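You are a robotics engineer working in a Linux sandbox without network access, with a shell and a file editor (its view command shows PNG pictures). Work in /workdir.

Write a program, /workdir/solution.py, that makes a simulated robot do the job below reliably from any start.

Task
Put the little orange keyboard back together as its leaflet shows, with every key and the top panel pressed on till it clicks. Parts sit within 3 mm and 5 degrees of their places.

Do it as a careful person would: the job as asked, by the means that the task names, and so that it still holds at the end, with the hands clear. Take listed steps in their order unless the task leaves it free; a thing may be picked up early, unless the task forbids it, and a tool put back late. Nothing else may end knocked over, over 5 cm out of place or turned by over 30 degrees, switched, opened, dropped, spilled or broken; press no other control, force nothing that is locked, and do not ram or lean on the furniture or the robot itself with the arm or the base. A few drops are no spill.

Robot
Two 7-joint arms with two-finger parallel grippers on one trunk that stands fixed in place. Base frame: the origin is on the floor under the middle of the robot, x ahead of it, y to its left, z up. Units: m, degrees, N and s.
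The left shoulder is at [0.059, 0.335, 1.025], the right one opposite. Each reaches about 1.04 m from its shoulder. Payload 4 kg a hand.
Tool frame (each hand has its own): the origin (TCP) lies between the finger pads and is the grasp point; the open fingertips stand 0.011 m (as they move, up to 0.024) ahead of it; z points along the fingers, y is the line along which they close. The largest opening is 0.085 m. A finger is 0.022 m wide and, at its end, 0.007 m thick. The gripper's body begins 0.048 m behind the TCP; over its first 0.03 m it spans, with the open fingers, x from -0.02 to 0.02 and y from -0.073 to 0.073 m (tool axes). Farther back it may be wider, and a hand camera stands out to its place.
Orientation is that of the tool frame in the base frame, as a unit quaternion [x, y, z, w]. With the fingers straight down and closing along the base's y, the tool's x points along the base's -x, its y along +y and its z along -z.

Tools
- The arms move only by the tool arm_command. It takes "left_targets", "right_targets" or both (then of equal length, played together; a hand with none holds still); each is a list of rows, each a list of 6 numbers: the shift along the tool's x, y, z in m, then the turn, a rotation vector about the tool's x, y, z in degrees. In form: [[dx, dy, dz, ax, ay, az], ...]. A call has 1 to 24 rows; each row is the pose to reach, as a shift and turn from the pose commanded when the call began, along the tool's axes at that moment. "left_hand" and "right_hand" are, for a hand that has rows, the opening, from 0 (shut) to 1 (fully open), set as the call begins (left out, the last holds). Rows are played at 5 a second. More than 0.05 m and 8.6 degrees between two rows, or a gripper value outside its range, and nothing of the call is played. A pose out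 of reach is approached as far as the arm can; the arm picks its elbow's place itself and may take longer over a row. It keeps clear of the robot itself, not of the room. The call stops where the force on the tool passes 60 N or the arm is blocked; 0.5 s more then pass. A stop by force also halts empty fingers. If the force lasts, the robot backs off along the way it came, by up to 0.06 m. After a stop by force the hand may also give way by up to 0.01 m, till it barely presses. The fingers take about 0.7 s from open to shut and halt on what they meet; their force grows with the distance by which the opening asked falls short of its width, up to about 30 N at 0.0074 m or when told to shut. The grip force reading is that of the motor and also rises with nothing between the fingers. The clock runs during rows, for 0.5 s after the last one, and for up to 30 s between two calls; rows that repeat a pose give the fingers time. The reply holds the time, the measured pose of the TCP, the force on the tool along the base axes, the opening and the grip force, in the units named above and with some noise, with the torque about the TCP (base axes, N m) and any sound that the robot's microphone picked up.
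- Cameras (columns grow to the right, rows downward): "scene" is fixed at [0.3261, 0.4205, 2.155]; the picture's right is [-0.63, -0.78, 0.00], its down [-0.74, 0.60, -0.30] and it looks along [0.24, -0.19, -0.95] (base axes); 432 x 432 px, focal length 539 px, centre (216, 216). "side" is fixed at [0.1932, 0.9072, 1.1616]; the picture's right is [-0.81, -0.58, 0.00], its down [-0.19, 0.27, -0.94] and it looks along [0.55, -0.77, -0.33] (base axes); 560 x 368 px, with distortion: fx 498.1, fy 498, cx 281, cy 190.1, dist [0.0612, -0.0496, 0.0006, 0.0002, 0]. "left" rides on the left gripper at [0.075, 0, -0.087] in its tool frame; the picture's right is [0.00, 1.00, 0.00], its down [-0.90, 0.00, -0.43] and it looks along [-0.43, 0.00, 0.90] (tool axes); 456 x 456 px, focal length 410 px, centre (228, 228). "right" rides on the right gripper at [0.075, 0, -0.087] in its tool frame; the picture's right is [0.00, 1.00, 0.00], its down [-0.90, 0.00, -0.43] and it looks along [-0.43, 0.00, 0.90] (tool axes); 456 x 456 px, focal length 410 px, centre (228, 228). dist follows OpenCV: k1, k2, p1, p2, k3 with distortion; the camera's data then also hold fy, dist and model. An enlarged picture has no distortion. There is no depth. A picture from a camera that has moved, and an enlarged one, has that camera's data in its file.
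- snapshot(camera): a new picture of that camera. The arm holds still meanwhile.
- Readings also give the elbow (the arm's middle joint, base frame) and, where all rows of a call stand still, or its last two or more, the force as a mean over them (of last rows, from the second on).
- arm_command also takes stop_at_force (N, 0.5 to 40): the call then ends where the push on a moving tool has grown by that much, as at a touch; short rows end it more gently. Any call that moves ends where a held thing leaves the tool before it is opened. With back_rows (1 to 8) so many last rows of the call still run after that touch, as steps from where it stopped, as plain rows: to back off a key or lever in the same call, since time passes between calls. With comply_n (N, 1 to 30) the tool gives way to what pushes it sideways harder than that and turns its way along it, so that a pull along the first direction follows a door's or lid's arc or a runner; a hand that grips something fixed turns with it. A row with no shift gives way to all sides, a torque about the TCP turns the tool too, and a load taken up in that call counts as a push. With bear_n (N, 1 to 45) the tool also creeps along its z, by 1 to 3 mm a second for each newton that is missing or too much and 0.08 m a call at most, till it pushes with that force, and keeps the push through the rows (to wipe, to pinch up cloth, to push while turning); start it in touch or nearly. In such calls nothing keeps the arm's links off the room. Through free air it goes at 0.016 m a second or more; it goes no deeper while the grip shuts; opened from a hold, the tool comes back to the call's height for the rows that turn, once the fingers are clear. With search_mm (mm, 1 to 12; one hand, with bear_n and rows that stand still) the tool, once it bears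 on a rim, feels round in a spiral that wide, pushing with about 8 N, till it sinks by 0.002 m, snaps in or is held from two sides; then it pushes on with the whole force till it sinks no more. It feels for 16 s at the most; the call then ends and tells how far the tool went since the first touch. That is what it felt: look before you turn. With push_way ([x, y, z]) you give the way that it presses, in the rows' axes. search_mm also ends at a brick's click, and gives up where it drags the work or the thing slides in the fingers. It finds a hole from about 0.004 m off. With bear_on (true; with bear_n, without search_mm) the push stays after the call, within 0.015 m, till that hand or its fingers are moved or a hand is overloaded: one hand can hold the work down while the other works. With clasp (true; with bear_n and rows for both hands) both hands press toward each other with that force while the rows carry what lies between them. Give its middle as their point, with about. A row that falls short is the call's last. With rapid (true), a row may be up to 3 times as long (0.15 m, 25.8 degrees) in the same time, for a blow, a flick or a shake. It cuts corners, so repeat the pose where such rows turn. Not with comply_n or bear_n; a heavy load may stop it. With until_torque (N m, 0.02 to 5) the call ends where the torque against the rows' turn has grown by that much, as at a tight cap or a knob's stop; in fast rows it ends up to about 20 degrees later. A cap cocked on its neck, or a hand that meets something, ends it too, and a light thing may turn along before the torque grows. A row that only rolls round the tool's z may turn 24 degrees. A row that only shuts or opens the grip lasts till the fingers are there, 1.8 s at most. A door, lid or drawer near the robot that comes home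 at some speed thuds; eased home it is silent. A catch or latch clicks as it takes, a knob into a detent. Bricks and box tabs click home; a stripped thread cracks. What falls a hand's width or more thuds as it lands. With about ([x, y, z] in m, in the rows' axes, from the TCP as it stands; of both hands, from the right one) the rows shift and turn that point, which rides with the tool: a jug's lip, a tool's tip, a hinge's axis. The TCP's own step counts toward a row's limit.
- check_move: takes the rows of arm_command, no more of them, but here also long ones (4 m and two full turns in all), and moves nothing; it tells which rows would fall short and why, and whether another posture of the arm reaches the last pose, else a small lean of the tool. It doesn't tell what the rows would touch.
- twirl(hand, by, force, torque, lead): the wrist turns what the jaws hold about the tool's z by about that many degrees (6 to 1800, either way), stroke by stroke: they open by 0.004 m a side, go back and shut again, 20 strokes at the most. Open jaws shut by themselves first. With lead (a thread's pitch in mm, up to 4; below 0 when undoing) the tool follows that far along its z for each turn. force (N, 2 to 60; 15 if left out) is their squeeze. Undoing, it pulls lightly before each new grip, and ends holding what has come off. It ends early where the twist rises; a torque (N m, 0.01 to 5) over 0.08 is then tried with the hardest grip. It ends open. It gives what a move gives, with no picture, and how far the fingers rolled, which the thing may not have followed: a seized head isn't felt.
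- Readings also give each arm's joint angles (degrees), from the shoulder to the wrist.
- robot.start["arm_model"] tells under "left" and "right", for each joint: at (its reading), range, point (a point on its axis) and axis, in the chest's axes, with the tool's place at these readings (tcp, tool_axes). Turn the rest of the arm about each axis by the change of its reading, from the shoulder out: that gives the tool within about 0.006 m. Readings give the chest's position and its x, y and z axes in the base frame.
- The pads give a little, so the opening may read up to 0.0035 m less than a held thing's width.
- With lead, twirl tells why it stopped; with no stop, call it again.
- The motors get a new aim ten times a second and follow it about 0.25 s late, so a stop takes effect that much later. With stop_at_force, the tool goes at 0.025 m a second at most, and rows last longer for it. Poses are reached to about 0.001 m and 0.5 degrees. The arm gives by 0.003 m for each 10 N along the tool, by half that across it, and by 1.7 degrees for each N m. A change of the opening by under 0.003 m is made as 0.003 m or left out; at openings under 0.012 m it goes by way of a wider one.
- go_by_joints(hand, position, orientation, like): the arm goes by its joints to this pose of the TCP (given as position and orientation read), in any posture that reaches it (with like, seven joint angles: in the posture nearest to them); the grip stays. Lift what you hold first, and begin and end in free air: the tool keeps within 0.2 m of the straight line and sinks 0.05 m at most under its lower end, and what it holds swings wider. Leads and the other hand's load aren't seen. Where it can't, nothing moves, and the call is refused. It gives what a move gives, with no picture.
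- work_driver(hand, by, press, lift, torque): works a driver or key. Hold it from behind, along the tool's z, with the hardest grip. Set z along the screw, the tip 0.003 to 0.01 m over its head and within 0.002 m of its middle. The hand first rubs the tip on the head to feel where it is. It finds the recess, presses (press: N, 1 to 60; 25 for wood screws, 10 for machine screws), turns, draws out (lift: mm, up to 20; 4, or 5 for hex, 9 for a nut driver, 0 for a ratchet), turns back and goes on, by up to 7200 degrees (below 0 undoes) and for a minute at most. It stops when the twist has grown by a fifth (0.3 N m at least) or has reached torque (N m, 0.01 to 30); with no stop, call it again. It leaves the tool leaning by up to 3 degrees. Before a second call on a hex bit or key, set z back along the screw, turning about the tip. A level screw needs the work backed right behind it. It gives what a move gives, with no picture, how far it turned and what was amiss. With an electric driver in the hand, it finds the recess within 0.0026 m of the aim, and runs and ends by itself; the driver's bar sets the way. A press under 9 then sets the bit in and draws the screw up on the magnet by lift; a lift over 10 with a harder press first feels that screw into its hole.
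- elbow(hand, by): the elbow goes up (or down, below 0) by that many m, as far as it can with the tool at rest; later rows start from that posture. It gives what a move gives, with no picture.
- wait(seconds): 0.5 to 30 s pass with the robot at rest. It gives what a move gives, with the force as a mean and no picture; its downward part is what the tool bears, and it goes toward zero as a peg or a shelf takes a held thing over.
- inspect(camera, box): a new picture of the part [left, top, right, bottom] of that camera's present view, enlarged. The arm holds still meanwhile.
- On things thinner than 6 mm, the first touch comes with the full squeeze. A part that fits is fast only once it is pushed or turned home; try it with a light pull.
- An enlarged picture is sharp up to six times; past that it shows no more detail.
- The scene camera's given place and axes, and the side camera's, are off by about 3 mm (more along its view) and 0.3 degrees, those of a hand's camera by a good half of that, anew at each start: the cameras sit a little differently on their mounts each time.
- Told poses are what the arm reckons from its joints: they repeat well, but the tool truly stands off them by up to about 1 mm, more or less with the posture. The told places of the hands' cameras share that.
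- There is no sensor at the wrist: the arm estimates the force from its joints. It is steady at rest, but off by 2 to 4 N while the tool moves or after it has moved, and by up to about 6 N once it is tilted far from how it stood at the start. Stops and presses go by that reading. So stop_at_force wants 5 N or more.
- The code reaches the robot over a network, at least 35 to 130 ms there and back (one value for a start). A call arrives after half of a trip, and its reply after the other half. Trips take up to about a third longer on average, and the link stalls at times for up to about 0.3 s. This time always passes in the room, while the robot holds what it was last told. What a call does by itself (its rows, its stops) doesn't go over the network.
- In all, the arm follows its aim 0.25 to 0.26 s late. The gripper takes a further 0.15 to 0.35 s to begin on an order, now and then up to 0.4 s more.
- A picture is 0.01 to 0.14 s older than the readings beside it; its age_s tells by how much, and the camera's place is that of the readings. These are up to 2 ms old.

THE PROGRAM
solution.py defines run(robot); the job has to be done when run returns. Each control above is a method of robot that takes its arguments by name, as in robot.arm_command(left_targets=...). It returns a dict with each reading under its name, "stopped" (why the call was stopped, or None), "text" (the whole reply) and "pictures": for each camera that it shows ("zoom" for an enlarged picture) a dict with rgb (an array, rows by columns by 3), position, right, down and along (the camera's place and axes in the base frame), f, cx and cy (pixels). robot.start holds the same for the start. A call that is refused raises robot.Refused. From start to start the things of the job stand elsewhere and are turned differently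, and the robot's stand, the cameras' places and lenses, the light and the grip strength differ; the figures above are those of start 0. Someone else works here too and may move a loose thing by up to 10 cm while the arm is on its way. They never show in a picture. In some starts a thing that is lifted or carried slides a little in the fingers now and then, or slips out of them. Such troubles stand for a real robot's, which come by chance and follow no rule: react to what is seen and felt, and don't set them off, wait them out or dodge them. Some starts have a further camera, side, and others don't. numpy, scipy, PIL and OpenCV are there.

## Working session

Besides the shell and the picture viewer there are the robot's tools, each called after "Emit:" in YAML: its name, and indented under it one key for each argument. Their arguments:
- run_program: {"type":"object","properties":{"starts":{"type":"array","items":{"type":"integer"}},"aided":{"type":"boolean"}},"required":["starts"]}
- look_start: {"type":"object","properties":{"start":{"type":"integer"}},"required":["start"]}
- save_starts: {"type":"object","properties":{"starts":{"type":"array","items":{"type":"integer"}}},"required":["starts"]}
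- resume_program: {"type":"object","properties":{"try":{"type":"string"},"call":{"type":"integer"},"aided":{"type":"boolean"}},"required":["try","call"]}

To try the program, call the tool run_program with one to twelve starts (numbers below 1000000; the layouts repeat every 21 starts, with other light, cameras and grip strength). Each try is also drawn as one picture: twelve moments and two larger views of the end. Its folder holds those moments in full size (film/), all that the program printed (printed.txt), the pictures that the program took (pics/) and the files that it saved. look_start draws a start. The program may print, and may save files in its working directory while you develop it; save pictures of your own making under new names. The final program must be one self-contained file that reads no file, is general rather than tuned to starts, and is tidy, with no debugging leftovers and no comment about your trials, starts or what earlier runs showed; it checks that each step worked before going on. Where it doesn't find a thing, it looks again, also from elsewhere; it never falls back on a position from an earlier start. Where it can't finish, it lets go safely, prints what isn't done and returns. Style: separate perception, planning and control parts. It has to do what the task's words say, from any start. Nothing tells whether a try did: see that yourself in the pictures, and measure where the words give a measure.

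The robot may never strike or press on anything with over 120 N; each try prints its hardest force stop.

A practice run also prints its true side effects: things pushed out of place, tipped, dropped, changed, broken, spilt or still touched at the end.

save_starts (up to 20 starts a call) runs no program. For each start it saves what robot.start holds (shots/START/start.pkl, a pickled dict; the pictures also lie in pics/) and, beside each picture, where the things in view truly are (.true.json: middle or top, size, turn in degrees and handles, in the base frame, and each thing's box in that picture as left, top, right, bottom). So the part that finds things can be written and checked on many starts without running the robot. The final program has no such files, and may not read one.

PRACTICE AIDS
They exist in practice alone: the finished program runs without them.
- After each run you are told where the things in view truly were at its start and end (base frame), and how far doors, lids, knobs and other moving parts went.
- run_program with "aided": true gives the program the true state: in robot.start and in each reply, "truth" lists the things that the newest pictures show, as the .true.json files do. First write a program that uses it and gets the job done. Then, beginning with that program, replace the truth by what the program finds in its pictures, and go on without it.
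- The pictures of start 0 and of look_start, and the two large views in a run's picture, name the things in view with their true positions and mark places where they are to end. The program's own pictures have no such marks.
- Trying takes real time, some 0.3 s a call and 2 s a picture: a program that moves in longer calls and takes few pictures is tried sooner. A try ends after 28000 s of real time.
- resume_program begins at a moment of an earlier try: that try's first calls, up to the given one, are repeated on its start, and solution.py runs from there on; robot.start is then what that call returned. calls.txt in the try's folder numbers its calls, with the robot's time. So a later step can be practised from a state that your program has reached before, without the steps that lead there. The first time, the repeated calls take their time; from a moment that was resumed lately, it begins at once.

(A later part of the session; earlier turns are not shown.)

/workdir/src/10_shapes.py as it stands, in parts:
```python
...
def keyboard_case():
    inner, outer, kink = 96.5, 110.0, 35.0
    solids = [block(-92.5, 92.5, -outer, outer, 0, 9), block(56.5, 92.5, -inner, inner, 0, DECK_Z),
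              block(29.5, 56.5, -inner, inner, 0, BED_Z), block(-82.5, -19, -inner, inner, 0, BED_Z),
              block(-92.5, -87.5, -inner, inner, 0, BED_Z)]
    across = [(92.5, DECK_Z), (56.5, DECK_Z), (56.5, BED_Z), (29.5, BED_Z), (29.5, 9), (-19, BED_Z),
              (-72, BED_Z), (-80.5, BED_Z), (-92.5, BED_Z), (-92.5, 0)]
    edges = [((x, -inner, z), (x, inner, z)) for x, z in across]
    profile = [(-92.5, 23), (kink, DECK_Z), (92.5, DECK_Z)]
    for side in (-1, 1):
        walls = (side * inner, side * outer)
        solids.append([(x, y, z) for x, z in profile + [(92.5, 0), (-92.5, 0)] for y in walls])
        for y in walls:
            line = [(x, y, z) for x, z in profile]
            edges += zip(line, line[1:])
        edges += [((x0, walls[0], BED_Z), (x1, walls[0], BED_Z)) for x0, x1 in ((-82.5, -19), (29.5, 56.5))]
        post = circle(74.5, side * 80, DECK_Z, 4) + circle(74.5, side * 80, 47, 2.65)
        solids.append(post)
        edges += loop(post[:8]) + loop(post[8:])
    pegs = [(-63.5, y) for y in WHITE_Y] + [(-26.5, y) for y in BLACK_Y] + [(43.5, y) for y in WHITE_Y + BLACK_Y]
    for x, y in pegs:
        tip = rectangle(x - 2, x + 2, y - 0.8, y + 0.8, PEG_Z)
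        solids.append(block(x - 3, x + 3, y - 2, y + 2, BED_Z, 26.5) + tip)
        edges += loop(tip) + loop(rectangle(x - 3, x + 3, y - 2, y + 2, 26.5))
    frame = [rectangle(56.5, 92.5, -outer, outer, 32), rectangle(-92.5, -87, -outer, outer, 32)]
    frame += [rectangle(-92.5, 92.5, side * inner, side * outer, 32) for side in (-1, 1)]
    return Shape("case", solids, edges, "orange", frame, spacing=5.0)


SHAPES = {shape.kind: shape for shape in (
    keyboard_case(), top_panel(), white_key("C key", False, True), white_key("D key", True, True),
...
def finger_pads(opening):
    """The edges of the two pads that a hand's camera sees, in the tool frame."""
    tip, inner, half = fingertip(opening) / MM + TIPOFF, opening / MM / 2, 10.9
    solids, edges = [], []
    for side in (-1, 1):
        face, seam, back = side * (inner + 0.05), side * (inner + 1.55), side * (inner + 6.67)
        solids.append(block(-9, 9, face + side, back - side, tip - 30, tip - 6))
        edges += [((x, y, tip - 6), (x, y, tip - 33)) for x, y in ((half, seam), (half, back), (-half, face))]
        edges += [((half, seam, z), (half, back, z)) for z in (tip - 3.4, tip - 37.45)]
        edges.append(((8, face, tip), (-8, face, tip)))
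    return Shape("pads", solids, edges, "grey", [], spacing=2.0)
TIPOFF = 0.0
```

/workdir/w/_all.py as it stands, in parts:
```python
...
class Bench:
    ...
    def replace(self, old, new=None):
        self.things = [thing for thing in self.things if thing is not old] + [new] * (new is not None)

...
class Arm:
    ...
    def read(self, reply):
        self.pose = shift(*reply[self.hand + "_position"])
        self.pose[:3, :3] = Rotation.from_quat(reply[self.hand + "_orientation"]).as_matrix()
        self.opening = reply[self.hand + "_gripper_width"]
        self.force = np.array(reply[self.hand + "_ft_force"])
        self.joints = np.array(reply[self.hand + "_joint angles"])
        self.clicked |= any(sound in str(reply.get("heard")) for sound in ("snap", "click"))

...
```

```bash
cd /workdir; cat src/40_plan.py src/50_control.py
```

```text
# ======================================================================================
# Planning
# ======================================================================================

CAMERA_DOWN = 25.42     # at this tilt of the tool its camera looks straight down


def tool_at(point, heading, tilt, opening, lean=0.0):
    """The tool pose that has the fingertips' lowest edge at the point.

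    The fingers point down and, by the tilt, toward the heading; the camera is on that side too.
    """
    attitude = turn("z", heading) @ turn("x", lean) @ turn("y", -tilt) @ turn("x", 180)
    return shift(*point) @ attitude @ shift(PAD_HALF, 0, -fingertip(opening))


def camera_at(x, y, z, heading=0.0, tilt=CAMERA_DOWN):
    """The tool pose that has the camera at this place."""
    attitude = tool_at((0, 0, 0), heading, tilt, 0)
    attitude[:3, 3] = 0
    return shift(x, y, z) @ attitude @ shift(*-CAMERA_MOUNT[:3, 3])


def raised(pose, by):
    return shift(0, 0, by) @ pose


SHOULDERS = {"left": np.array([0.059, 0.335, 1.025]), "right": np.array([0.059, -0.335, 1.025])}
UPPER_ARM, FOREARM = 0.42, 0.315
STRETCH = 0.72          # the farthest that a wrist is asked to go from its shoulder
CARRY = 0.06            # parts are carried this high above the table
HOVER = 0.08            # and looked at from this far above the grip
ROOM = 2.5 * MM         # the fingers keep at least this far from other things


def within_reach(hand, tools, spare=0.0):
    """Whether the arm, with its elbow up, can take all of these tool poses."""
    for tool in tools:
        line = apply(tool, (0, 0, -WRIST_BACK)) - SHOULDERS[hand]
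        length = np.linalg.norm(line)
        if not 0.3 < length < STRETCH - spare or abs(yaw_of(tool)) > 150:
            return False
        slope = np.arcsin(line[2] / length)
        slope -= np.arccos((FOREARM ** 2 + length ** 2 - UPPER_ARM ** 2) / (2 * FOREARM * length))
        forearm = np.r_[line[:2] / np.linalg.norm(line[:2]) * np.cos(slope), np.sin(slope)]
        if forearm @ tool[:3, 2] < np.cos(np.radians(108)):
            return False
    return True


class Chain:
    """The joints of an arm, from the robot's own model."""

    ELBOW_OUT = 0.38    # furniture may stand beside the shoulders, so the elbows should stay inside of this

    def __init__(self, start, hand):
        model, chest = start["arm_model"][hand], shift(*start["chest position"])
        chest[:3, :3] = np.transpose(start["chest axes"])
        tool = shift(*model["tcp"])
        tool[:3, :3] = Rotation.from_matrix(np.transpose(model["tool_axes"])).as_matrix()
        self.at, self.limits, self.tool = np.array(model["at"]), np.transpose(model["range"]), chest @ tool
        self.points, self.axes = apply(chest, model["point"]), np.array(model["axis"]) @ chest[:3, :3].T
        self.side = np.sign(SHOULDERS[hand][1])

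    def place(self, joints):
        """The tool's pose and the elbow's position at these joint angles."""
        turns = Rotation.from_rotvec(self.axes * np.radians(joints - self.at)[:, None]).as_matrix()
        poses = [np.eye(4)]
        for point, matrix in zip(self.points, turns):
            joint = shift(*(point - matrix @ point))
            joint[:3, :3] = matrix
            poses.append(poses[-1] @ joint)
        return poses[-1] @ self.tool, apply(poses[3], self.points[3])

    def posture(self, tool):
        """Joint angles for a tool pose, with the elbow up and inboard and the wrist unwound."""
        def errors(joints):
            pose, elbow = self.place(joints)
            miss = untwist(inverse(tool) @ pose) * np.repeat((1e4, 2e3), 3)
            return np.r_[miss, 500 * max(self.side * elbow[1] - self.ELBOW_OUT, 0), joints[2::2] * (1, 0.25, 0.2)]

        found = [least_squares(errors, [1, 40, 1, 90, 1, wrist, 1], bounds=self.limits, ftol=1e-4, max_nfev=60)
                 for wrist in (40, -40)]
        return min(found, key=lambda result: result.cost).x


def along_lines(pairs):
    """Points at most 4 mm apart on the lines between pairs of points."""
    return np.vstack([np.linspace(a, b, int(np.linalg.norm(np.subtract(a, b)) / (4 * MM)) + 2) for a, b in pairs])


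@functools.lru_cache(maxsize=None)
def hand_points(opening):
    body = np.array(block(-0.022, 0.022, -0.06, 0.06, -0.08, -0.048))
    return along_lines(pair for solid in finger_solids(opening) + [body] for pair in itertools.combinations(solid, 2))


@functools.lru_cache(maxsize=None)
def foot_points(shape):
    low, high = shape.low, shape.high
    return along_lines(loop(rectangle(low[0], high[0], low[1], high[1], 4 * MM)))


def clearance(points, things):
    """How far the points stay from the things, up to 2 cm; below zero if they reach into one."""
    least = 0.02
    for thing in things:
        local = apply(inverse(thing.pose), points)
        near = local[np.all((local > thing.shape.low - 0.02) & (local < thing.shape.high + 0.02), axis=1)]
        for faces in thing.shape.faces if len(near) else ():
            least = min(least, (near @ faces[:, :3].T + faces[:, 3]).max(1).min())
    return least


def sweep_clearance(bench, thing, poses):
    """The room around a thing as it slides over the table through these poses."""
    points = np.vstack([apply(pose, foot_points(thing.shape)) for pose in poses])
    return min(bench.ground.clearance(points), clearance(points, [other for other in bench.things if other is not thing]))


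class Grip:
    """A way to hold a part: axes at the fingertips, x along the pads, and the tool's tilt. Sizes in mm.

    With a skew the fingers come down turned by that much, and swing the part into line as they shut.
    """

    def __init__(self, point, heading, tilt, width, cost, gap=5.5, skew=0):
        self.axes, self.width, self.cost, self.skew = flat(*np.array(point) * MM, heading), width * MM, cost, skew
        self.tool = self.axes @ tool_at((0, 0, 0), 0, tilt, self.width)
        self.opening = ((width + 16 * np.sin(np.radians(abs(skew)))) / np.cos(np.radians(skew)) + 2 * gap) * MM
        self.swings = [self.axes @ turn("z", angle) @ inverse(self.axes)
                       for angle in np.linspace(0, skew, abs(skew) // 4 + 1)]


@functools.lru_cache(maxsize=None)
def grips(kind):
    """The grips that leave the fingers room at a part's place in the case, the best first."""
    if kind == "board":
        found = [Grip((x, 0, 3.2), 0, tilt, 13, abs(skew) / 20 + abs(x + 20) / 30 + abs(tilt - 45) / 5, skew=skew)
                 for x in (-20, -38, 0, -55) for tilt in (45, 50) for skew in range(-55, 56, 5)]
    elif kind == "panel":
        found = [Grip((0, -back * side, 7.5), 90 * side, tilt, 55.6, back / 20 + abs(tilt - 42) / 8)
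                 for side in (-1, 1) for back in (10, 30, 45) for tilt in (30, 35, 40, 45, 50, 55)]
    else:
        black = kind == "black key"
        spots = (-28, -12, 4) if black else (-46, -56)
        found = [Grip((x, 0, 14 if black else 10.5), 0, tilt, 11 if black else 22.2,
                      number + (tilt - 40) / 10 + (5.5 - gap), gap)
                 for number, x in enumerate(spots) for tilt in (40, 45, 50, 55) for gap in (5.5, 3.5)]
    return sorted(found, key=lambda grip: grip.cost)


def stations(kind):
    """Where a held part pauses on its way down, as shifts from its place; at the last it is let go."""
    heights = {"board": (34, 12, 1), "black key": (30, 13, 5.5), "panel": (22, 14, 4)}.get(kind, (30, 19, 5))
    poses = [shift(z=height * MM) for height in heights]
    if kind == "panel":
        poses[0] = shift(x=-55 * MM) @ poses[0]
    return poses


def misfit(shape, pose, goal):
    """How far a part stands aside of its goal and above it, each at the worst corner of its base."""
    corners = shape.corners(np.eye(4))[:4]
    offsets = apply(inverse(goal) @ pose, corners) - corners
    return np.linalg.norm(offsets[:, :2], axis=1).max(), offsets[:, 2].max()


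def can_set(bench, hand, held, place):
    """Whether the part can be set on its pegs, the way it sits in the fingers now."""
    goal, tool = bench.case.pose @ place, inverse(held.in_hand)
    low = goal @ shift(z=2.5 * MM) @ stations(held.shape.kind)[-1] @ tool
    return (within_reach(hand, [goal @ station @ tool for station in stations(held.shape.kind)], -0.01)
            and clearance(apply(low, hand_points(held.grip.width)), [bench.case]) > -MM)


class Pick:
    """Which hand takes a thing how, and to which place of the case it goes."""

    def __init__(self, thing, about, grip, hand, place, room):
        self.thing, self.about, self.grip, self.hand, self.place, self.room = thing, about, grip, hand, place, room
        self.merit = min(room, 2 * ROOM) / MM - grip.cost

    def tool(self, pose):
        return pose @ self.about @ self.grip.swings[-1] @ self.grip.tool


def ways_round(kind):
    return [np.eye(4), turn("z", 180)] if kind == "board" else [np.eye(4)]


def hands_for(grip, goal, kind, spare=0.0):
    """The hands that can set a part on its goal with this grip."""
    tools = [goal @ station @ grip.tool for station in stations(kind)]
    return [hand for hand in SHOULDERS if within_reach(hand, tools, spare)]


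def plan_pick(bench, thing, place, pose=None, spare=0.0):
    """The best way to take a thing to a place of the case, as it lies or if it lay at the pose; or None."""
    pose = bench.rest_pose(thing) if pose is None else pose
    others = [other for other in bench.things if other is not thing]
    best = None
    for grip, about in itertools.product(grips(thing.kind), ways_round(thing.kind)):
        if best and best.merit > 2 * ROOM / MM - grip.cost:
            break
        tool = pose @ about @ grip.swings[-1] @ grip.tool
        hands = [hand for hand in SHOULDERS if within_reach(hand, (tool, raised(tool, HOVER)), spare)]
        choices = [(hand, place @ way) for way in ways_round(thing.kind) if hands
                   for hand in hands_for(grip, bench.case.pose @ place @ way, thing.kind) if hand in hands]
        if choices:
            room = clearance(apply(tool, hand_points(grip.opening)), others)
            if grip.skew:
                room = min(room, sweep_clearance(bench, thing, [pose @ about @ swing for swing in grip.swings]))
            hand, turned = min(choices, key=lambda choice: np.linalg.norm(SHOULDERS[choice[0]] - tool[:3, 3]))
            pick = Pick(thing, about, grip, hand, turned, room)
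            best = pick if best is None or pick.merit > best.merit else best
    return best


def plan_touch(axes, opening, hands, ends=()):
    """A hand and its tool pose for touching down at the axes, and sliding on to the ends; or None."""
    for tilt, hand in itertools.product((30, 40, 48, 55), hands):
        tools = [pose @ tool_at((0, 0, 0), 0, tilt, opening) for pose in (axes, raised(axes, 0.05), *ends)]
        if within_reach(hand, tools, spare=0.005):
            return hand, tools[0]
    return None


def press_spots(kind):
    """Where to press a part home, in its own axes: first where that should do, then over each of its pegs."""
    spots = {"black key": [(-6, 0, 25.9), (18, 0, 25.9), (-32, 0, 25.9)],
             "panel": [(8, 2, 16.5), (8, 78, 16.5), (-16, -78, 16.5)]}.get(kind, [(-46, 0, 16), (60, 0, 16)])
    return [shift(*np.array(spot) * MM) for spot in spots]


DRAG_OPENING = 0.06
DRAG_SPOTS = {"board": flat(0, 0, 11 * MM, 90), "panel": shift(-13 * MM, 0, 16.5 * MM),
              "case": shift(72 * MM, 0, DECK_Z * MM)}


def plan_drag(bench, thing, is_good, cell):
    """The shortest clear way to slide a thing to a pose that is good, as a hand, its tool pose and shifts."""
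    pose = grounded(thing.pose, bench.table_z)
    axes = pose @ DRAG_SPOTS[thing.kind]
    if abs(yaw_of(axes)) > 90:
        axes = axes @ turn("z", 180)
    hands = sorted(SHOULDERS, key=lambda hand: np.linalg.norm(SHOULDERS[hand] - axes[:3, 3]))
    needed = min(2 * ROOM, sweep_clearance(bench, thing, [pose]) - MM)
    offsets = [np.array([x, y, 0]) * cell for x in range(-14, 4) for y in range(-12, 13) if x or y]
    for offset in sorted(offsets, key=np.linalg.norm):
        if sweep_clearance(bench, thing, [shift(*offset) @ pose]) < 2 * ROOM or not is_good(shift(*offset) @ pose):
            continue
        for legs in ([offset], [offset * (0, 1, 0), offset * (1, 0, 0)], [offset * (1, 0, 0), offset * (0, 1, 0)]):
            corners = np.cumsum([np.zeros(3)] + legs, axis=0)
            poses = [shift(*point) @ pose for point in along_lines(zip(corners, corners[1:]))]
            touch = plan_touch(axes, DRAG_OPENING, hands, [shift(*corner) @ axes for corner in corners])
            if touch and sweep_clearance(bench, thing, poses) > needed:
                return (*touch, legs)
    return None


def bare_spot(bench, hand):
    """Axes on the bare table, well clear of everything, that the hand can touch."""
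    spots = [np.array([x, y, bench.table_z]) for x in np.arange(0.54, 0.85, 0.02) for y in np.arange(-0.5, 0.7, 0.02)]
    middle = (bench.case.pose[:3, 3] + SHOULDERS[hand] * (0, 1, 0) + bench.case.pose[:3, 3] * (1, 0, 1)) / 2
    for spot in sorted(spots, key=lambda spot: np.linalg.norm(spot - middle)):
        tool = tool_at(spot, 0, 40, 0)
        if (bench.ground.clearance(spot[None]) > 0.025 and within_reach(hand, [tool])
                and clearance(apply(raised(tool, -0.005), hand_points(0.0)), bench.things) > 0.015):
            return tool
    return None


# ======================================================================================
# Control
# ======================================================================================

class Trouble(Exception):
    """A step did not work out."""


UP = np.array([0.0, 0.0, 1.0])


class Arm:
    """One arm with its gripper and its camera."""

    def __init__(self, robot, hand):
        self.robot, self.hand, self.chain = robot, hand, Chain(robot.start, hand)
        self.camera_ahead = 0.0     # how far the camera sits ahead of its told place
        self.clicked = False        # whether a click was heard since this was last cleared
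        self.read(robot.start)

    def read(self, reply):
        self.pose = shift(*reply[self.hand + "_position"])
        self.pose[:3, :3] = Rotation.from_quat(reply[self.hand + "_orientation"]).as_matrix()
        self.opening = reply[self.hand + "_gripper_width"]
        self.force = np.array(reply[self.hand + "_ft_force"])
        self.joints = np.array(reply[self.hand + "_joint angles"])
        self.clicked |= any(sound in str(reply.get("heard")) for sound in ("snap", "click"))

    @property
    def tip(self):
        """The middle of the fingertips' lowest edge."""
        return apply(self.pose, (-PAD_HALF, 0, fingertip(self.opening)))

    def call(self, control, **arguments):
        """Run one of the robot's controls. Tells whether it ran to its end."""
        try:
            reply = control(**arguments)
        except self.robot.Refused as refusal:
            log('      refused', str(refusal)[:200])  #DBG
            return False
        self.read(reply)
        if reply.get('heard') or reply["stopped"] or 'short' in reply['text']: log('      !', reply['time'], reply.get('heard'), str(reply["stopped"])[:70], [l[:150] for l in reply['text'].splitlines() if 'short' in l])  #DBG
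        return not reply["stopped"]

    def play(self, steps, opening=None, **options):
        """Send rows to the arm; steps are poses relative to the tool."""
        rows = [untwist(step) for step in steps]
        options[self.hand + "_targets"] = [[*map(float, row[:3]), *map(float, np.degrees(row[3:]))] for row in rows]
        if opening is not None:
            options[self.hand + "_hand"] = float(np.clip(opening / WIDEST, 0, 1))
        return self.call(self.robot.arm_command, **options)

    def move(self, *goals, opening=None, stride=0.04, **options):
        """Go through the goals in straight lines, easing in and out. Tells whether nothing stopped it."""
        start, poses = self.pose, []
        for origin, goal in zip((start,) + goals, goals):
            distance, angle = apart(origin, goal)
            count = int(max(distance / stride, angle / 7))
            strides = np.ones(1) if count == 0 else np.r_[0.5, np.ones(count), 0.5, 0.15]
            poses += [blend(origin, goal, share) for share in strides.cumsum() / strides.sum()]
        for first in range(0, len(poses), 24):
            batch = poses[first:first + 24]
            if not self.play([inverse(start) @ pose for pose in batch], opening, **options):
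                return False
            start, opening = batch[-1], None
        return True

    def miss(self, goal):
        """How far the hand is from a goal; a degree counts as a millimetre."""
        distance, angle = apart(self.pose, goal)
        return max(distance, angle * MM)

    def reach(self, *goals, **options):
        """Move through free air, and make sure of having got there."""
        if not self.move(*goals, **options) or self.miss(goals[-1]) > 1.5 * MM and not self.move(goals[-1]):
            raise Trouble(f"the {self.hand} arm was stopped on its way")
        if self.miss(goals[-1]) > 4 * MM:
            raise Trouble(f"the {self.hand} arm fell short")

    def rise_to(self, level):
        if self.pose[2, 3] < level - 0.01:
            self.move(raised(self.pose, level - self.pose[2, 3]))

    def travel(self, goal, level, opening=None):
        """Take the empty hand to the goal, with the TCP above a level on the way.

        Long ways are gone by the joints, which keeps the elbow in and the wrist unwound.
        """
        distance, angle = apart(self.pose, goal)
        far = distance > 0.2 or angle > 40 or np.abs(self.joints[2::2]).max() > 120
        level += 0.04 * far
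        above = raised(goal, max(level - goal[2, 3], 0))
        self.rise_to(level)
        if far:
            self.call(self.robot.go_by_joints, hand=self.hand, position=above[:3, 3].tolist(),
                      orientation=Rotation.from_matrix(above[:3, :3]).as_quat().tolist(),
                      like=self.chain.posture(above).tolist())
        if self.miss(above) > 0.01 and above[2, 3] > goal[2, 3]:
            self.reach(above, goal, opening=opening)
        else:
            self.reach(goal, opening=opening)

    def park(self, level):
        self.travel(tool_at((0.47, 0.37 * self.chain.side, 1.0), 0, 0, WIDEST), level)

    def nudge(self, offset, rows=1, opening=None, **options):
        """Shift the commanded pose along the base axes, also while the tool is pressed against something."""
        local = self.pose[:3, :3].T @ offset
        return self.play([shift(*local * (row + 1) / rows) for row in range(rows)], opening, **options)

    def set_opening(self, opening):
        self.play([np.eye(4)], opening)

    def look(self):
        return View(self.robot.snapshot(camera=self.hand)["pictures"][self.hand], self.opening, self.camera_ahead)

    def touch_down(self, depth):
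        """Go straight down by that much at most. Tells whether the fingers came to rest on something."""
        floor = self.pose[2, 3] - depth
        for _ in range(3):
            if self.move(raised(self.pose, floor - self.pose[2, 3]), stop_at_force=6):
                return self.pose[2, 3] > floor + 2.5 * MM
            height = self.pose[2, 3]
            self.nudge(-1.5 * MM * UP)
            if height - self.pose[2, 3] < 0.9 * MM:
                return True
        return False

    @property
    def pressing_way(self):
        """The way to command so as to press straight down: under load the arm leans away from its shoulder."""
        inward = (SHOULDERS[self.hand] - self.pose[:3, 3]) * (1, 1, 0)
        way = 0.26 * inward / np.linalg.norm(inward) - UP
        return way / np.linalg.norm(way)

    def bear(self, offset, force, rows=1):
        """Shift the tool while it bears down."""
        return self.nudge(offset, rows, bear_n=force, push_way=(self.pose[:3, :3].T @ self.pressing_way).tolist())

    def press(self, at_rest):
        """Press down in rising steps, with no push sideways, till a click is heard."""
        for force, rows in ((14, 1), (24, 1), (33, 1), (41, 1), (45, 3), (45, 6), (None, 2), (None, 2)):
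            felt = self.force - at_rest
            aside = felt * (1, 1, 0) * 0.2 * MM
            if self.clicked or felt[2] > 50:
                return
            if not (self.bear(aside, force, rows) if force else self.nudge(aside + 4 * MM * self.pressing_way, rows)):
                return
            log('     press', force, self.force - at_rest, self.tip * 1000)  #DBG

    def lift_off(self):
        self.nudge(-0.04 * self.pressing_way, 3)

    def drag(self, legs):
        """Slide what lies under the fingertips along these shifts."""
        for goal in self.pose[:3, 3] + np.cumsum(legs, axis=0):
            for _ in range(3):
                rest = (goal - self.pose[:3, 3]) * (1, 1, 0)
                if self.bear(rest, 12, min(int(np.linalg.norm(rest) / 0.012) + 2, 24)):
                    break
            log('     drag', self.force, self.tip * 1000)  #DBG
```

```bash
cd /workdir; cat src/60_job.py src/90_run.py; cat w/dbg.py w/build.py w/dev.py w/res.py w/n.py w/t5.py
```

```text
# ======================================================================================
# The job
# ======================================================================================

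SURVEY_HEIGHT = 0.45
SURVEY_SPOTS = [(0.74, 0.08), (0.74, 0.28), (0.74, 0.48), (0.74, -0.12), (0.74, -0.32),
                (0.60, -0.32), (0.60, -0.12), (0.60, 0.08), (0.60, 0.28), (0.60, 0.48),
                (0.80, 0.56), (0.83, 0.38), (0.80, 0.18), (0.80, -0.2), (0.82, -0.42)]
TRIES = 8


class Job:
    def __init__(self, robot):
        self.arms = {hand: Arm(robot, hand) for hand in SHOULDERS}
        self.arm = None         # the arm at work; the other is parked
        self.bench = Bench()
        self.held = None
        self.at_place = False   # whether the next part has been let go at its place
        self.to_do = [(kind, place) for kind, places in LEAFLET for place in places]

    @property
    def travel_level(self):
        return (self.bench.table_z or max(USUAL_TABLE_HEIGHTS)) + 0.11

    @property
    def clicked(self):
        return any(arm.clicked for arm in self.arms.values())

    def use(self, hand):
        if self.arm not in (None, self.arms[hand]):
            self.arm.park(self.travel_level)
        self.arm = self.arms[hand]
        return self.arm

    # ---- looking ----

    def look_down(self, x, y, height=SURVEY_HEIGHT, hands=SHOULDERS):
        """A picture from above a spot, or from as near to it as an arm gets."""
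        z = (self.bench.table_z or USUAL_TABLE_HEIGHTS[0]) + height
        hands = sorted(hands, key=lambda hand: abs(SHOULDERS[hand][1] - y) - 0.3 * (self.arm is self.arms[hand]))
        for back, hand in itertools.product(np.arange(0, 0.3, 0.03), hands):
            tool = camera_at(x - back, y, z, tilt=CAMERA_DOWN + np.degrees(np.arctan(back / height)) / 2)
            if within_reach(hand, [tool]):
                self.use(hand).travel(tool, self.travel_level, WIDEST)
                return self.arm.look()
        raise Trouble("no arm can look at the spot")

    def missing(self):
        """The kinds of which fewer things are known than the job still needs."""
        needed = ["case"] + [kind for kind, _ in self.to_do[self.at_place:]]
        known = [thing.kind for thing in self.bench.things]
        return [kind for kind in needed if known.count(kind) < needed.count(kind)]

    def survey(self, spots, enough):
        for x, y in spots:
            view = self.look_down(x, y)
            if self.bench.table_z is None:
                self.bench.measure_height(view)
            if self.bench.table_z is not None:
                self.bench.take_in(view)
            log('survey', view.n, x, y, self.missing())  #DBG
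            if enough():
                return

    def search(self, kind, near):
        """Look for a thing that isn't where it was, from there outward."""
        spots = [tuple(near[:2] - (0.03, 0))] + sorted(SURVEY_SPOTS, key=lambda spot: np.linalg.norm(spot - near[:2]))
        self.survey(spots, lambda: kind not in self.missing())

    def require(self, kind):
        """Make sure that a thing of this kind is known."""
        if not self.bench.all_of(kind):
            self.search(kind, WORK_MIDDLE)
        if not self.bench.all_of(kind):
            raise Trouble(f"no {kind} is to be seen")

    def look_again(self, thing):
        """A picture from where the hand is. If the thing isn't where it was, search for it and start over."""
        view = self.arm.look()
        seen = self.bench.see_again(view, thing)
        log('   again', view.n, thing.kind, seen and (seen.kind, mmdeg(inverse(thing.pose) @ seen.pose), round(seen.support, 2)))  #DBG
        self.bench.replace(thing, seen)
        if seen is None:
            self.search(thing.kind, thing.pose[:3, 3])
        if seen is None or seen.kind != thing.kind or abs(wrap(yaw_of(seen.pose) - yaw_of(thing.pose))) > 10:
            raise Trouble(f"the {thing.kind} doesn't lie as it did")
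        return seen

    def lose_case(self):
        case = self.bench.case
        self.bench.replace(case)
        raise Trouble("the case isn't where it was")

    # ---- calibration ----

    def feel_table(self, hand):
        """The table's height, from a touch on its bare top."""
        arm, tool = self.use(hand), bare_spot(self.bench, hand)
        if tool is None:
            raise Trouble("no bare spot on the table")
        arm.travel(raised(tool, 0.03), self.travel_level, 0)
        touched = arm.touch_down(0.05)
        height = arm.tip[2]
        arm.nudge(0.03 * UP, 2)
        log('table', hand, height * 1000, self.bench.table_z * 1000, arm.tip)  #DBG
        if not touched or abs(height - self.bench.table_z) > 0.014:
            raise Trouble("the table isn't where it was seen")
        return height

    def calibrate(self, hand):
        """Feel the table's height, and correct the hand's camera so that it agrees."""
        self.require("case")
        self.bench.set_height(self.feel_table(hand))
        error = self.bench.camera_error(self.look_down(*self.bench.case.pose[:2, 3], 0.28, [hand]))
        if error is None:
            self.lose_case()
        self.arms[hand].camera_ahead += error

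    # ---- sliding things within reach ----

    def slide(self, thing, is_good, cell):
        plan = plan_drag(self.bench, thing, is_good, cell)
        if plan is None:
            return False
        hand, tool, legs = plan
        log('drag', thing.kind, hand, np.array(legs) * 1000)  #DBG
        arm, from_thing = self.use(hand), inverse(self.bench.rest_pose(thing)) @ tool
        arm.travel(raised(tool, 0.13), self.travel_level, DRAG_OPENING)
        thing = self.look_again(thing)
        tool = self.bench.rest_pose(thing) @ from_thing
        arm.reach(raised(tool, 0.02))
        if arm.touch_down(0.03) and arm.miss(tool) < 4 * MM:
            start = arm.pose
            arm.drag(legs)
            thing.pose = shift(*(arm.pose - start)[:2, 3]) @ thing.pose
        arm.lift_off()
        self.bench.take_in(self.look_down(*thing.pose[:2, 3], 0.36))
        return True

    def bring_case_within_reach(self, kind, place):
        def is_good(case, spare=0.004):
            return any(hands_for(grip, case @ place @ way, kind, spare) for grip in grips(kind) for way in ways_round(kind))

        if not is_good(self.bench.case.pose, 0) and not self.slide(self.bench.case, is_good, 8 * MM):
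            raise Trouble(f"the {kind}'s place is out of reach")

    def choose(self, kind, place):
        """Plan the taking of a part of this kind, after sliding one within reach if need be."""
        for _ in range(4):
            self.require("case")
            self.require(kind)
            self.bring_case_within_reach(kind, place)
            self.require("case")
            goal, things = self.bench.case.pose @ place, self.bench.all_of(kind)
            things = [thing for thing in things if not self.bench.lies_on_table(thing)] or things
            picks = [pick for pick in (plan_pick(self.bench, thing, place) for thing in things) if pick]
            best = max(picks, default=None, key=lambda pick: pick.merit - 15 * np.linalg.norm((pick.thing.pose - goal)[:2, 3]))
            if best and best.room > ROOM or not things or not self.bench.lies_on_table(things[0]):
                break

            def is_good(pose):
                pick = plan_pick(self.bench, things[0], place, pose, spare=0.02)
                return pick is not None and pick.room > 2 * ROOM

            if kind not in DRAG_SPOTS or not self.slide(things[0], is_good, 0.02):
                break
        if best is None:
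            raise Trouble(f"no {kind} can be taken")
        return best

    # ---- taking a part ----

    def take(self, pick):
        arm, grip, thing = self.use(pick.hand), pick.grip, pick.thing
        log('take', thing.kind, thing.pose[:3, 3] * 1000, yaw_of(thing.pose), pick.hand, 'cost', grip.cost, 'skew', grip.skew, grip.axes[:3, 3] * 1000, 'room', pick.room * 1000)  #DBG
        arm.travel(raised(pick.tool(self.bench.rest_pose(thing)), HOVER), self.travel_level, grip.opening)
        thing = self.look_again(thing)
        tool = pick.tool(self.bench.rest_pose(thing))
        arm.reach(raised(tool, 0.03))
        arrived = arm.move(tool, stop_at_force=8) and (arm.miss(tool) < MM or arm.move(tool, stop_at_force=8))
        view = arm.look()
        seen = fit_pose(view, thing.shape, thing.pose, per_axis(3, 3, 3, 0.4, 0.4, 1), per_axis(3, 3, 3, 0, 0, 1))
        log('   between', view.n, arrived, mmdeg(inverse(tool) @ arm.pose), mmdeg(inverse(thing.pose) @ seen.pose), seen.support)  #DBG
        if not arrived or seen.support < 0.65:
            arm.reach(raised(arm.pose, HOVER))
            self.look_again(thing)
            raise Trouble(f"the {thing.kind} didn't come between the fingers")
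        self.bench.replace(thing)
        arm.set_opening(0)
        self.held = Held(arm.look(), thing.shape, grip)
        if abs(arm.opening - grip.width) > 2.5 * MM or self.held.support < 0.6:
            self.let_go(grip.opening)
            self.find_stray(thing.shape, thing.pose)
            raise Trouble(f"the grip on the {thing.kind} failed")

    def let_go(self, opening):
        self.arm.set_opening(opening)
        self.held = None
        self.arm.move(raised(self.arm.pose, 0.03))

    def find_stray(self, shape, pose):
        """Find a part that has got away near this pose."""
        view = self.look_down(*pose[:2, 3], 0.3)
        self.bench.take_in(view)
        log('stray', view.n, shape.kind, pose[:3, 3] * 1000, self.missing())  #DBG
        if shape.kind in self.missing():
            self.look_down(*(pose[:2, 3] - (0.05, 0.08)), 0.25)  #DBG
            self.look_down(*(pose[:2, 3] - (0.05, -0.08)), 0.25)  #DBG
            self.look_down(*pose[:2, 3], 0.45)  #DBG
            raise GiveUp(f"the {shape.kind} is lost")  #DBG

    # ---- setting it on its pegs ----

    def move_held(self, *poses, **options):
        """Move the held part through these poses, and make sure that it is still held."""
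        arm, held = self.arm, self.held
        arrived = arm.move(*(pose @ inverse(held.in_hand) for pose in poses), **options)
        if arm.opening < held.grip.width - 3 * MM:
            self.held, last = None, arm.pose @ held.in_hand
            log('   !! slip', held.shape.kind, last[:3, 3] * 1000, 'from', held.origin[:3, 3] * 1000)  #DBG
            self.find_stray(held.shape, last)
            raise Trouble(f"the {held.shape.kind} left the fingers")
        return arrived

    def carry(self, goal):
        """Lift the held part and bring it over the goal, turning it only once it is under way."""
        level, part = self.bench.table_z + CARRY, self.arm.pose @ self.held.in_hand
        start, end = raised(part, max(level - part[2, 3], 0)), raised(goal, max(level - goal[2, 3], 0))
        self.move_held(start, stride=0.02)
        poses = [shift(*(end - start)[:3, 3] / 2) @ start] if apart(start, end)[1] > 30 else []
        if not self.move_held(*poses, end, stride=0.03):
            raise Trouble(f"the {self.arm.hand} arm was stopped on its way")

    def put_back(self):
        """Lay the held part down where it came from."""
        held = self.held
        self.carry(held.origin)
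        self.move_held(raised(held.origin, 0.02))
        self.move_held(held.origin, stop_at_force=6)
        self.let_go(held.grip.opening)
        self.find_stray(held.shape, held.origin)

    def sight(self, place, slack=1):
        """Measure the held part and the case in one picture. Gives the part's misfit at its place."""
        view = self.arm.look()
        part = self.held.see(view)
        if part is None:
            raise Trouble(f"the {self.held.shape.kind} isn't to be seen in the fingers")
        if not self.bench.see_case(view, place, [(part.shape, part.pose)], slack):
            self.lose_case()
        log('   rel', mmdeg(inverse(self.bench.case.pose @ place) @ part.pose))  #DBG
        if not can_set(self.bench, self.arm.hand, self.held, place):
            raise Trouble(f"the {part.kind} has slid too far in the fingers")
        return misfit(part.shape, part.pose, self.bench.case.pose @ place)

    def lower(self, place, station):
        self.move_held(self.bench.case.pose @ place @ station, stop_at_force=8)
        return self.sight(place)

    def set_on_pegs(self, place):
        high, over, low = stations(self.held.shape.kind)
        self.carry(self.bench.case.pose @ place @ high)
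        self.sight(place, 8)
        if self.held.shape.kind != "board":
            self.lower(place, high)
        for _ in range(4):
            if self.lower(place, over)[0] < 2 * MM:
                aside, above = self.lower(place, low)
                if aside < 1.5 * MM or above < low[2, 3] + 2 * MM:
                    self.let_go(self.held.grip.width + 4 * MM)
                    self.at_place = True
                    return
                log('   !! again', aside * 1000, above * 1000)  #DBG
        raise Trouble(f"the {self.held.shape.kind} doesn't go onto its pegs")

    # ---- pressing it home ----

    def inspect(self, shape, place):
        """Make sure from above that the part lies at its place."""
        view = self.look_down(*(self.bench.case.pose @ place)[:2, 3], 0.26)
        if not self.bench.see_case(view, place, [(shape, self.bench.case.pose @ place)], 8):
            self.lose_case()
        seen, goal = self.bench.see_at_place(view, shape, place), self.bench.case.pose @ place
        aside, above = misfit(shape, seen.pose, goal)
        if not self.clicked and (seen.support < 0.65 or aside > 2.5 * MM or above > 7 * MM):
            self.at_place = False
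            self.find_stray(shape, goal)
            raise Trouble(f"the {shape.kind} isn't at its place")

    def press_home(self, shape, place):
        for spot in press_spots(shape.kind):
            hands = sorted(SHOULDERS, key=lambda hand: self.arms[hand] is not self.arm)
            touch = plan_touch(self.bench.rest_pose(self.bench.case) @ place @ spot, 0, hands)
            if touch is None:
                continue
            arm, tool = self.use(touch[0]), touch[1]
            arm.travel(raised(tool, 0.014), self.travel_level - 0.02, 0)
            at_rest = arm.force
            touched = arm.touch_down(0.022)
            above = arm.pose[2, 3] - tool[2, 3]
            log('   touch', touched, (arm.pose - tool)[:3, 3] * 1000)  #DBG
            if touched and above < 5.5 * MM:
                arm.press(at_rest)
            log('   pressed', arm.clicked, (arm.pose - tool)[:3, 3] * 1000)  #DBG
            arm.lift_off()
            if self.clicked:
                return
            if above >= 5.5 * MM:
                self.at_place = False
                self.find_stray(shape, self.bench.case.pose @ place)
                raise Trouble(f"the {shape.kind} sits on top of its pegs")
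        raise Trouble(f"the {shape.kind} didn't click")

    def fit_part(self, kind, place):
        shape = SHAPES[kind]
        if self.held:
            self.put_back()
        if not self.at_place:
            pick = self.choose(kind, place)
            for arm in self.arms.values():
                arm.clicked = False
            self.take(pick)
            self.set_on_pegs(pick.place)
        self.require("case")
        self.inspect(shape, place)
        if kind != "board" and not self.clicked:
            self.press_home(shape, place)
            self.inspect(shape, place)
        self.bench.seat(shape, place)
        self.at_place = False

    # ---- all of it ----

    def persist(self, step, *arguments):
        """Take a step, and take it again if it runs into trouble."""
        for attempt in range(1, TRIES + 1):
            try:
                return step(*arguments)
            except Trouble as trouble:
                log('TROUBLE', trouble)  #DBG
                if attempt == TRIES:
                    raise

    def assemble(self):
        for arm in self.arms.values():
            self.persist(arm.park, self.travel_level)
        self.persist(self.survey, SURVEY_SPOTS, lambda: not self.missing())
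        for hand in sorted(SHOULDERS, key=lambda hand: self.arms[hand] is not self.arm):
            self.persist(self.calibrate, hand)
        while self.to_do:
            self.persist(self.fit_part, *self.to_do[0])
            self.to_do.pop(0)

    def clear_hands(self):
        if self.held:
            self.persist(lambda: self.held and self.put_back())
        if self.arm:
            self.persist(self.arm.park, self.travel_level)


def run(robot):
    job = Job(robot)
    try:
        job.assemble()
    except GiveUp as trouble: print('GAVE UP', trouble, len(job.to_do))  #DBG
    except Trouble as trouble:
        print(f"Not finished: {trouble}. Still to be put on: {', '.join(kind for kind, _ in job.to_do)}.")
    try:
        job.clear_hands()
    except Trouble as trouble:
        print(f"The hands may not be clear: {trouble}.")
import pickle, time
np.set_printoptions(precision=2, suppress=True, linewidth=170)
def mmdeg(T):
    t = untwist(T); return np.r_[t[:3] * 1000, np.degrees(t[3:])]
_log = open('log.txt', 'w')
def log(*a):
    a = [('%.3f' % x if isinstance(x, (float, np.floating)) else x) for x in a]
    print(*a, file=_log, flush=True)
    if a[0] == 'TROUBLE' or '!!' in a[0]: print(_n[0], *a)
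_look = Arm.look
_n = [0]
def _dbg_look(self):
    reply = self.robot.snapshot(camera=self.hand)
    _n[0] += 1
    pic = dict(reply["pictures"][self.hand]); pic['opening'] = self.opening; pic['truth'] = reply.get('truth'); pic['tcp'] = self.pose; pic['ahead'] = self.camera_ahead
    rgb = pic['rgb']; pic['rgb'] = cv2.imencode('.png', rgb)[1]
    pickle.dump(pic, open('v%03d.pkl' % _n[0], 'wb'))
    v = View(reply["pictures"][self.hand], self.opening, self.camera_ahead); v.n = _n[0]
    return v
Arm.look = _dbg_look

_read = Arm.read
_trace = open('trace.txt', 'w')
def _dbg_read(self, reply):
    _read(self, reply)
    import sys as _s
    f = _s._getframe(1); names = []
    while f and len(names) < 7:
        names.append(f.f_code.co_name); f = f.f_back
    names = [n for n in names if n not in ('call', 'play', 'move', 'reach', 'fit_part', 'assemble', 'run', '<module>', '_run_code')][:3]
    print('%6.1f' % reply['time'], self.hand[0], np.round(self.pose[:3, 3] * 1000).astype(int), 'yaw %d' % yaw_of(self.pose), 'w %.1f' % (self.opening * 1000), 'J', np.round(self.joints).astype(int), 'E', np.round(np.array(reply[self.hand + '_elbow']) * 100).astype(int), 'F', np.round(self.force).astype(int), *names, file=_trace, flush=True)
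    for l in reply['text'].splitlines():
        if 'leant' in l or 'left the' in l or 'touched' in l: log('      !!', reply['time'], l[:160])
Arm.read = _dbg_read

class GiveUp(Exception): pass
import sys,glob,re
# usage: build.py [final] [extra.py]
final='final' in sys.argv
src=''.join(open(f).read() for f in sorted(glob.glob('/workdir/src/[0-9]*.py')))
if final:
    src=''.join(l for l in src.splitlines(True) if not l.rstrip().endswith('#DBG'))
else:
    src+='\n\n'+open('/workdir/w/dbg.py').read()
    for f in sys.argv[1:]: src+='\n\n'+open('/workdir/w/'+f).read()
compile(src,'s','exec'); open('/workdir/solution.py','w').write(src); print(len(src.splitlines()),'lines')
import sys,pickle,glob,json,time,os
_src=''.join(open(f).read() for f in sorted(glob.glob('/workdir/src/[0-8]*.py')))
exec(compile(_src,'/workdir/w/_all.py','exec')); open('/workdir/w/_all.py','w').write(_src)
np.set_printoptions(precision=2,suppress=True,linewidth=170)
sys.path.insert(0,'/workdir/w')
from mont import mont
def lp(f): return pickle.load(open(f,'rb'))
def mmdeg(T):
    t=untwist(T); return np.r_[t[:3]*1000,np.degrees(t[3:])]
def draw(view,items,s=2,others=()):
    im=cv2.resize(view.rgb[...,::-1].astype(np.uint8),None,fx=s,fy=s,interpolation=cv2.INTER_CUBIC)
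    for shape,pose in items:
        m=EdgeModel(view,shape,pose,others)
        if len(m.points)<2: continue
        off,clear,_=m.measure(pose,1.5)
        for p,o,c in zip(m.lay(pose)[0],off,clear):
            cv2.circle(im,tuple(np.round(((p+.5)*s-.5)*8).astype(int)),9,(0,255,0) if c>.3 and abs(o)<1.2 else (0,0,255),-1,cv2.LINE_AA,3)
    cs,_=cv2.findContours(cv2.resize(view.free,None,fx=s,fy=s,interpolation=0),cv2.RETR_LIST,cv2.CHAIN_APPROX_NONE); cv2.drawContours(im,cs,-1,(255,120,0),1)
    return im
def lv(f,mount=None):
    p=lp(f); p['rgb']=cv2.imdecode(p['rgb'],1); v=View(p,p['tcp'],p.get('mount',CAMERA_MOUNT@shift(z=p.get('ahead',0))) if mount is None else mount,p['opening']); v.n=f[-7:-4]; v.truth=p['truth']; v.tcp=p['tcp']; v.opening=p['opening']
    if isinstance(v.truth,dict): v.truth=v.truth['things']
    return v
def rectify(v,pose,z,xr,yr,s=5,grid=10):
    X,Y=np.meshgrid(np.arange(xr[1],xr[0],-1/s),np.arange(yr[1],yr[0],-1/s),indexing='ij')
    P=apply(pose,np.dstack([X,Y,np.full_like(X,z)])/1000)
    px=v.project(P).astype(np.float32); im=cv2.remap(v.rgb,px[...,0],px[...,1],cv2.INTER_CUBIC).clip(0,255).astype(np.uint8)[...,::-1].copy()
    for x in range(int(np.ceil(xr[0]/grid))*grid,xr[1],grid):
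        for y in range(int(np.ceil(yr[0]/grid))*grid,yr[1],grid):
            cv2.drawMarker(im,(int((yr[1]-y)*s),int((xr[1]-x)*s)),(255,255,0) if x and y else (0,0,255),0,5)
    return im
def optshape(mk,q,obs,iters=5,prior=1.0,spread=None,reach=2.5):
    q=np.array(q,float);n=len(q);q0=q.copy(); spread=ON_TABLE if spread is None else spread
    obs=[(v,P,P) for v,P in obs]
    for it in range(iters):
        sh=mk(q); D=[]
        for i in range(n):
            s2=mk(q+np.eye(n)[i]*0.002); s3=mk(q-np.eye(n)[i]*0.002)
            D.append((s2.points-sh.points)/0.002 if len(s2.points)==len(sh.points) else (sh.points-s3.points)/0.002)
        A=np.eye(n)*prior;b=prior*(q0-q);R=[];SU=[]
        for j,(v,P,P0) in enumerate(obs):
            f=fit_pose(v,sh,flat(P[0,3],P[1,3],P0[2,3],yaw_of(P)),spread); P=f.pose; obs[j]=(v,P,P0); SU.append(f.support)
            m=EdgeModel(v,sh,P); o,c,S=m.measure(P,reach)
            idx=[np.argmin(np.linalg.norm(sh.points-p,axis=1)) for p in m.points]
            J=np.stack([(S[:,:3]*d[idx]).sum(1) for d in D],1); w=c/(1+(o/0.8)**2)
            N=S.T@(S*w[:,None])+np.diag(1/spread**2); K=S.T@(J*w[:,None]); Ni=np.linalg.inv(N)
            A+=J.T@(J*w[:,None])-K.T@Ni@K; b+=J.T@(w*o)-K.T@Ni@(S.T@(w*o)-untwist(inverse(flat(P[0,3],P[1,3],P0[2,3],yaw_of(P)))@P)/spread**2); R.append(np.sqrt(np.average(o**2,weights=c)))
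        q=q+np.linalg.solve(A,b); print(q,'rms %.2f sup %.2f z %.1f'%(np.mean(R),np.mean(SU),np.mean([(P[2,3]-P0[2,3]) for v,P,P0 in obs])*1000))
    return q,[(v,P) for v,P,_ in obs]
def log(*a): print(*[('%.3f' % x if isinstance(x, (float, np.floating)) else x) for x in a])
def assembly(n):
    a=SHAPES['case']
    for k,p in [(k,p) for k,ps in LEAFLET for p in ps][:n]: a=a.joined(SHAPES[k].moved(p))
    return a

import functools,re
@functools.lru_cache(None)
def mounts(start):
    st=lp('/workdir/shots/%d/start.pkl'%start); out={}
    for h in ('left','right'):
        T=shift(*st[h+'_position']); T[:3,:3]=Rotation.from_quat(st[h+'_orientation']).as_matrix()
        m=true_mount(st['pictures'][h],T,st[h+'_gripper_width']); out[h[0]]=m[0] if isinstance(m,tuple) else m
    return out
@functools.lru_cache(None)
def _tr(run):
    W=[l.replace('[',' ').replace(']',' ').split() for l in open('/workdir/runs/%s/trace.txt'%run)]
    return [w[1] for w in W],np.array([w[2:5] for w in W],float)
def lvc(run,n):
    f='/workdir/runs/%s/v%03d.pkl'%(run,n); p=lp(f)
    if 'mount' in p: return lv(f)
    H,P=_tr(run); h=H[np.abs(P-p['tcp'][:3,3]*1000).max(1).argmin()]
    v=lv(f,mounts(int(run.split('start')[1]))[h]); v.hand=h; return v
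_init = Job.__init__
def _resumed(self, robot):
    _init(self, robot)
    for kind, place in self.to_do[:DONE]:
        self.bench.assembly = self.bench.assembly.joined(SHAPES[kind].moved(place))
    self.to_do = self.to_do[DONE:]
Job.__init__ = _resumed
DONE=13
from dev import *
NM={'keyboard case':'case','contact board':'board','black key':'black key','white key':'end key','top panel':'panel'}
def bench_of(s):
    T=json.load(open(f'/workdir/shots/{s}/pics/000_scene.true.json'))['things']
    b=Bench(); b.table_z=0.74
    for x in T:
        k=NM[x['name']]; b.things.append(Thing(SHAPES[k],flat(*x['centre'][:2],0.74,x['yaw']+(180 if k=='board' else 90))))
    b.ground.distance[:]=0.05; b.ground.distance[:40]=0
    return b
if __name__=='__main__':
  for s in range(20):
    b=bench_of(s); t0=time.time(); out=[s,len(b.things)]
    th=[t for t in b.things if t.kind=='board'][0]; p=plan_pick(b,th,LEAFLET[0][1][0])
    out+=['board',th.pose[:2,3],p and (p.hand,p.grip.skew,p.grip.axes[0,3],round(p.room*1000,1))]
    b.replace(th); R=[]
    for t in b.things:
        if 'key' in t.kind:
            ps=[plan_pick(b,t,pl) for pl in (LEAFLET[1][1][::4] if t.kind=='black key' else white_places(0,7))]
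            R.append(min(p.room if p else -1 for p in ps)*1000)
    out+=['keys',np.sort(R)[:3]]
    b.things=[t for t in b.things if 'key' not in t.kind]; pl=LEAFLET[-1][1][0]
    ok=any(hands_for(g,b.case.pose@pl,'panel') for g in grips('panel')); out+=['case',b.case.pose[0,3],round(yaw_of(b.case.pose)),ok]
    if not ok:
        d=plan_drag(b,b.case,lambda c:any(hands_for(g,c@pl,'panel',0.004) for g in grips('panel')),0.008); out+=[d and d[2][0]*1000]; b.case.pose=shift(*sum(d[2]))@b.case.pose
    th=[t for t in b.things if t.kind=='panel'][0]
    def good(P):
        p=plan_pick(b,th,pl,P,0.02); return p is not None and p.room>2*ROOM
    d=plan_drag(b,th,good,0.02); out+=['panel',plan_pick(b,th,pl) is not None,d and (d[0],(np.array(d[2])[:,:2]*1000).round().tolist())]
    print(*out,'%.1fs'%(time.time()-t0))
```

```bash
cd /workdir; cp -r src w/bak/src_b; python3 - <<'E'
import re
def sub(f,a,b,c=1):
    s=open(f).read(); assert s.count(a)>=1,(f,a); open(f,'w').write(s.replace(a,b) if c==0 else s.replace(a,b,c))
sub('src/10_shapes.py','TIPOFF = 0.0\n','')
sub('src/10_shapes.py',' + TIPOFF','')
sub('src/10_shapes.py','for side in (-1, 1)]\n\n\n\ndef finger_pads','for side in (-1, 1)]\n\n\ndef finger_pads')
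E
tail -5 src/10_shapes.py; ls runs | tail -20; ls runs/022_start4 | head -20; grep -n "take\|TROUBLE\|slip\|stray\|survey" runs/022_start4/log.txt | head -60
```

```text
        solids.append(block(-9, 9, face + side, back - side, tip - 30, tip - 6))
        edges += [((x, y, tip - 6), (x, y, tip - 33)) for x, y in ((half, seam), (half, back), (-half, face))]
        edges += [((half, seam, z), (half, back, z)) for z in (tip - 3.4, tip - 37.45)]
        edges.append(((8, face, tip), (-8, face, tip)))
    return Shape("pads", solids, edges, "grey", [], spacing=2.0)
012_start1
013_start0
014_start0
015_start0
016_start0
017_start0
018_start0
019_start0
020_start0
021_start1
021_start2
021_start3
021_start4
022_start1
022_start11
022_start2
022_start4
022_start5
022_start8
023_start1
calls.txt
film
film.png
log.txt
pics
printed.txt
solution.py
trace.txt
v001.pkl
v002.pkl
v003.pkl
v004.pkl
v005.pkl
v006.pkl
v007.pkl
v008.pkl
v009.pkl
v010.pkl
v011.pkl
v012.pkl
1:survey 1 0.740 0.080 ['board', 'black key', 'black key', 'black key', 'black key', 'black key', 'C key', 'C key', 'D key', 'D key', 'D key', 'E key', 'E key', 'end key', 'panel']
2:survey 2 0.740 0.280 ['black key', 'black key', 'black key', 'black key', 'black key', 'C key', 'C key', 'D key', 'D key', 'D key', 'E key', 'E key', 'panel']
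3:survey 3 0.740 0.480 ['black key', 'black key', 'black key', 'black key', 'black key', 'C key', 'C key', 'D key', 'D key', 'D key', 'E key', 'E key', 'panel']
4:survey 4 0.740 -0.120 ['black key', 'black key', 'black key', 'black key', 'black key']
5:survey 5 0.740 -0.320 []
12:take board [854.11 329.35 739.77] -84.582 left cost 1.250 skew 25 [-20.    0.    3.2] room 13.645
27:take black key [712.21 477.01 739.77] -4.298 left cost 0.000 skew 0 [-28.   0.  14.] room 20.000
33:   !! slip black key [714.4  476.95 796.06] from [713.24 476.94 740.26]
34:stray 18 black key [714.4  476.95 796.06] []
35:TROUBLE the black key left the fingers
36:take black key [710.09 477.53 740.14] -3.558 left cost 0.000 skew 0 [-28.   0.  14.] room 19.873
62:take black key [597.93 475.05 739.47] -1.551 left cost 0.000 skew 0 [-28.   0.  14.] room 20.000
86:take black key [ 627.34 -283.26  739.77] -6.592 right cost 0.000 skew 0 [-28.   0.  14.] room 10.651
109:take black key [ 618.93 -362.57  739.77] -15.670 right cost 0.000 skew 0 [-28.   0.  14.] room 20.000
132:TROUBLE no black key can be taken
133:TROUBLE no black key can be taken
134:TROUBLE no black key can be taken
135:TROUBLE no black key can be taken
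136:TROUBLE no black key can be taken
137:TROUBLE no black key can be taken
138:TROUBLE no black key can be taken
139:TROUBLE no black key can be taken
```

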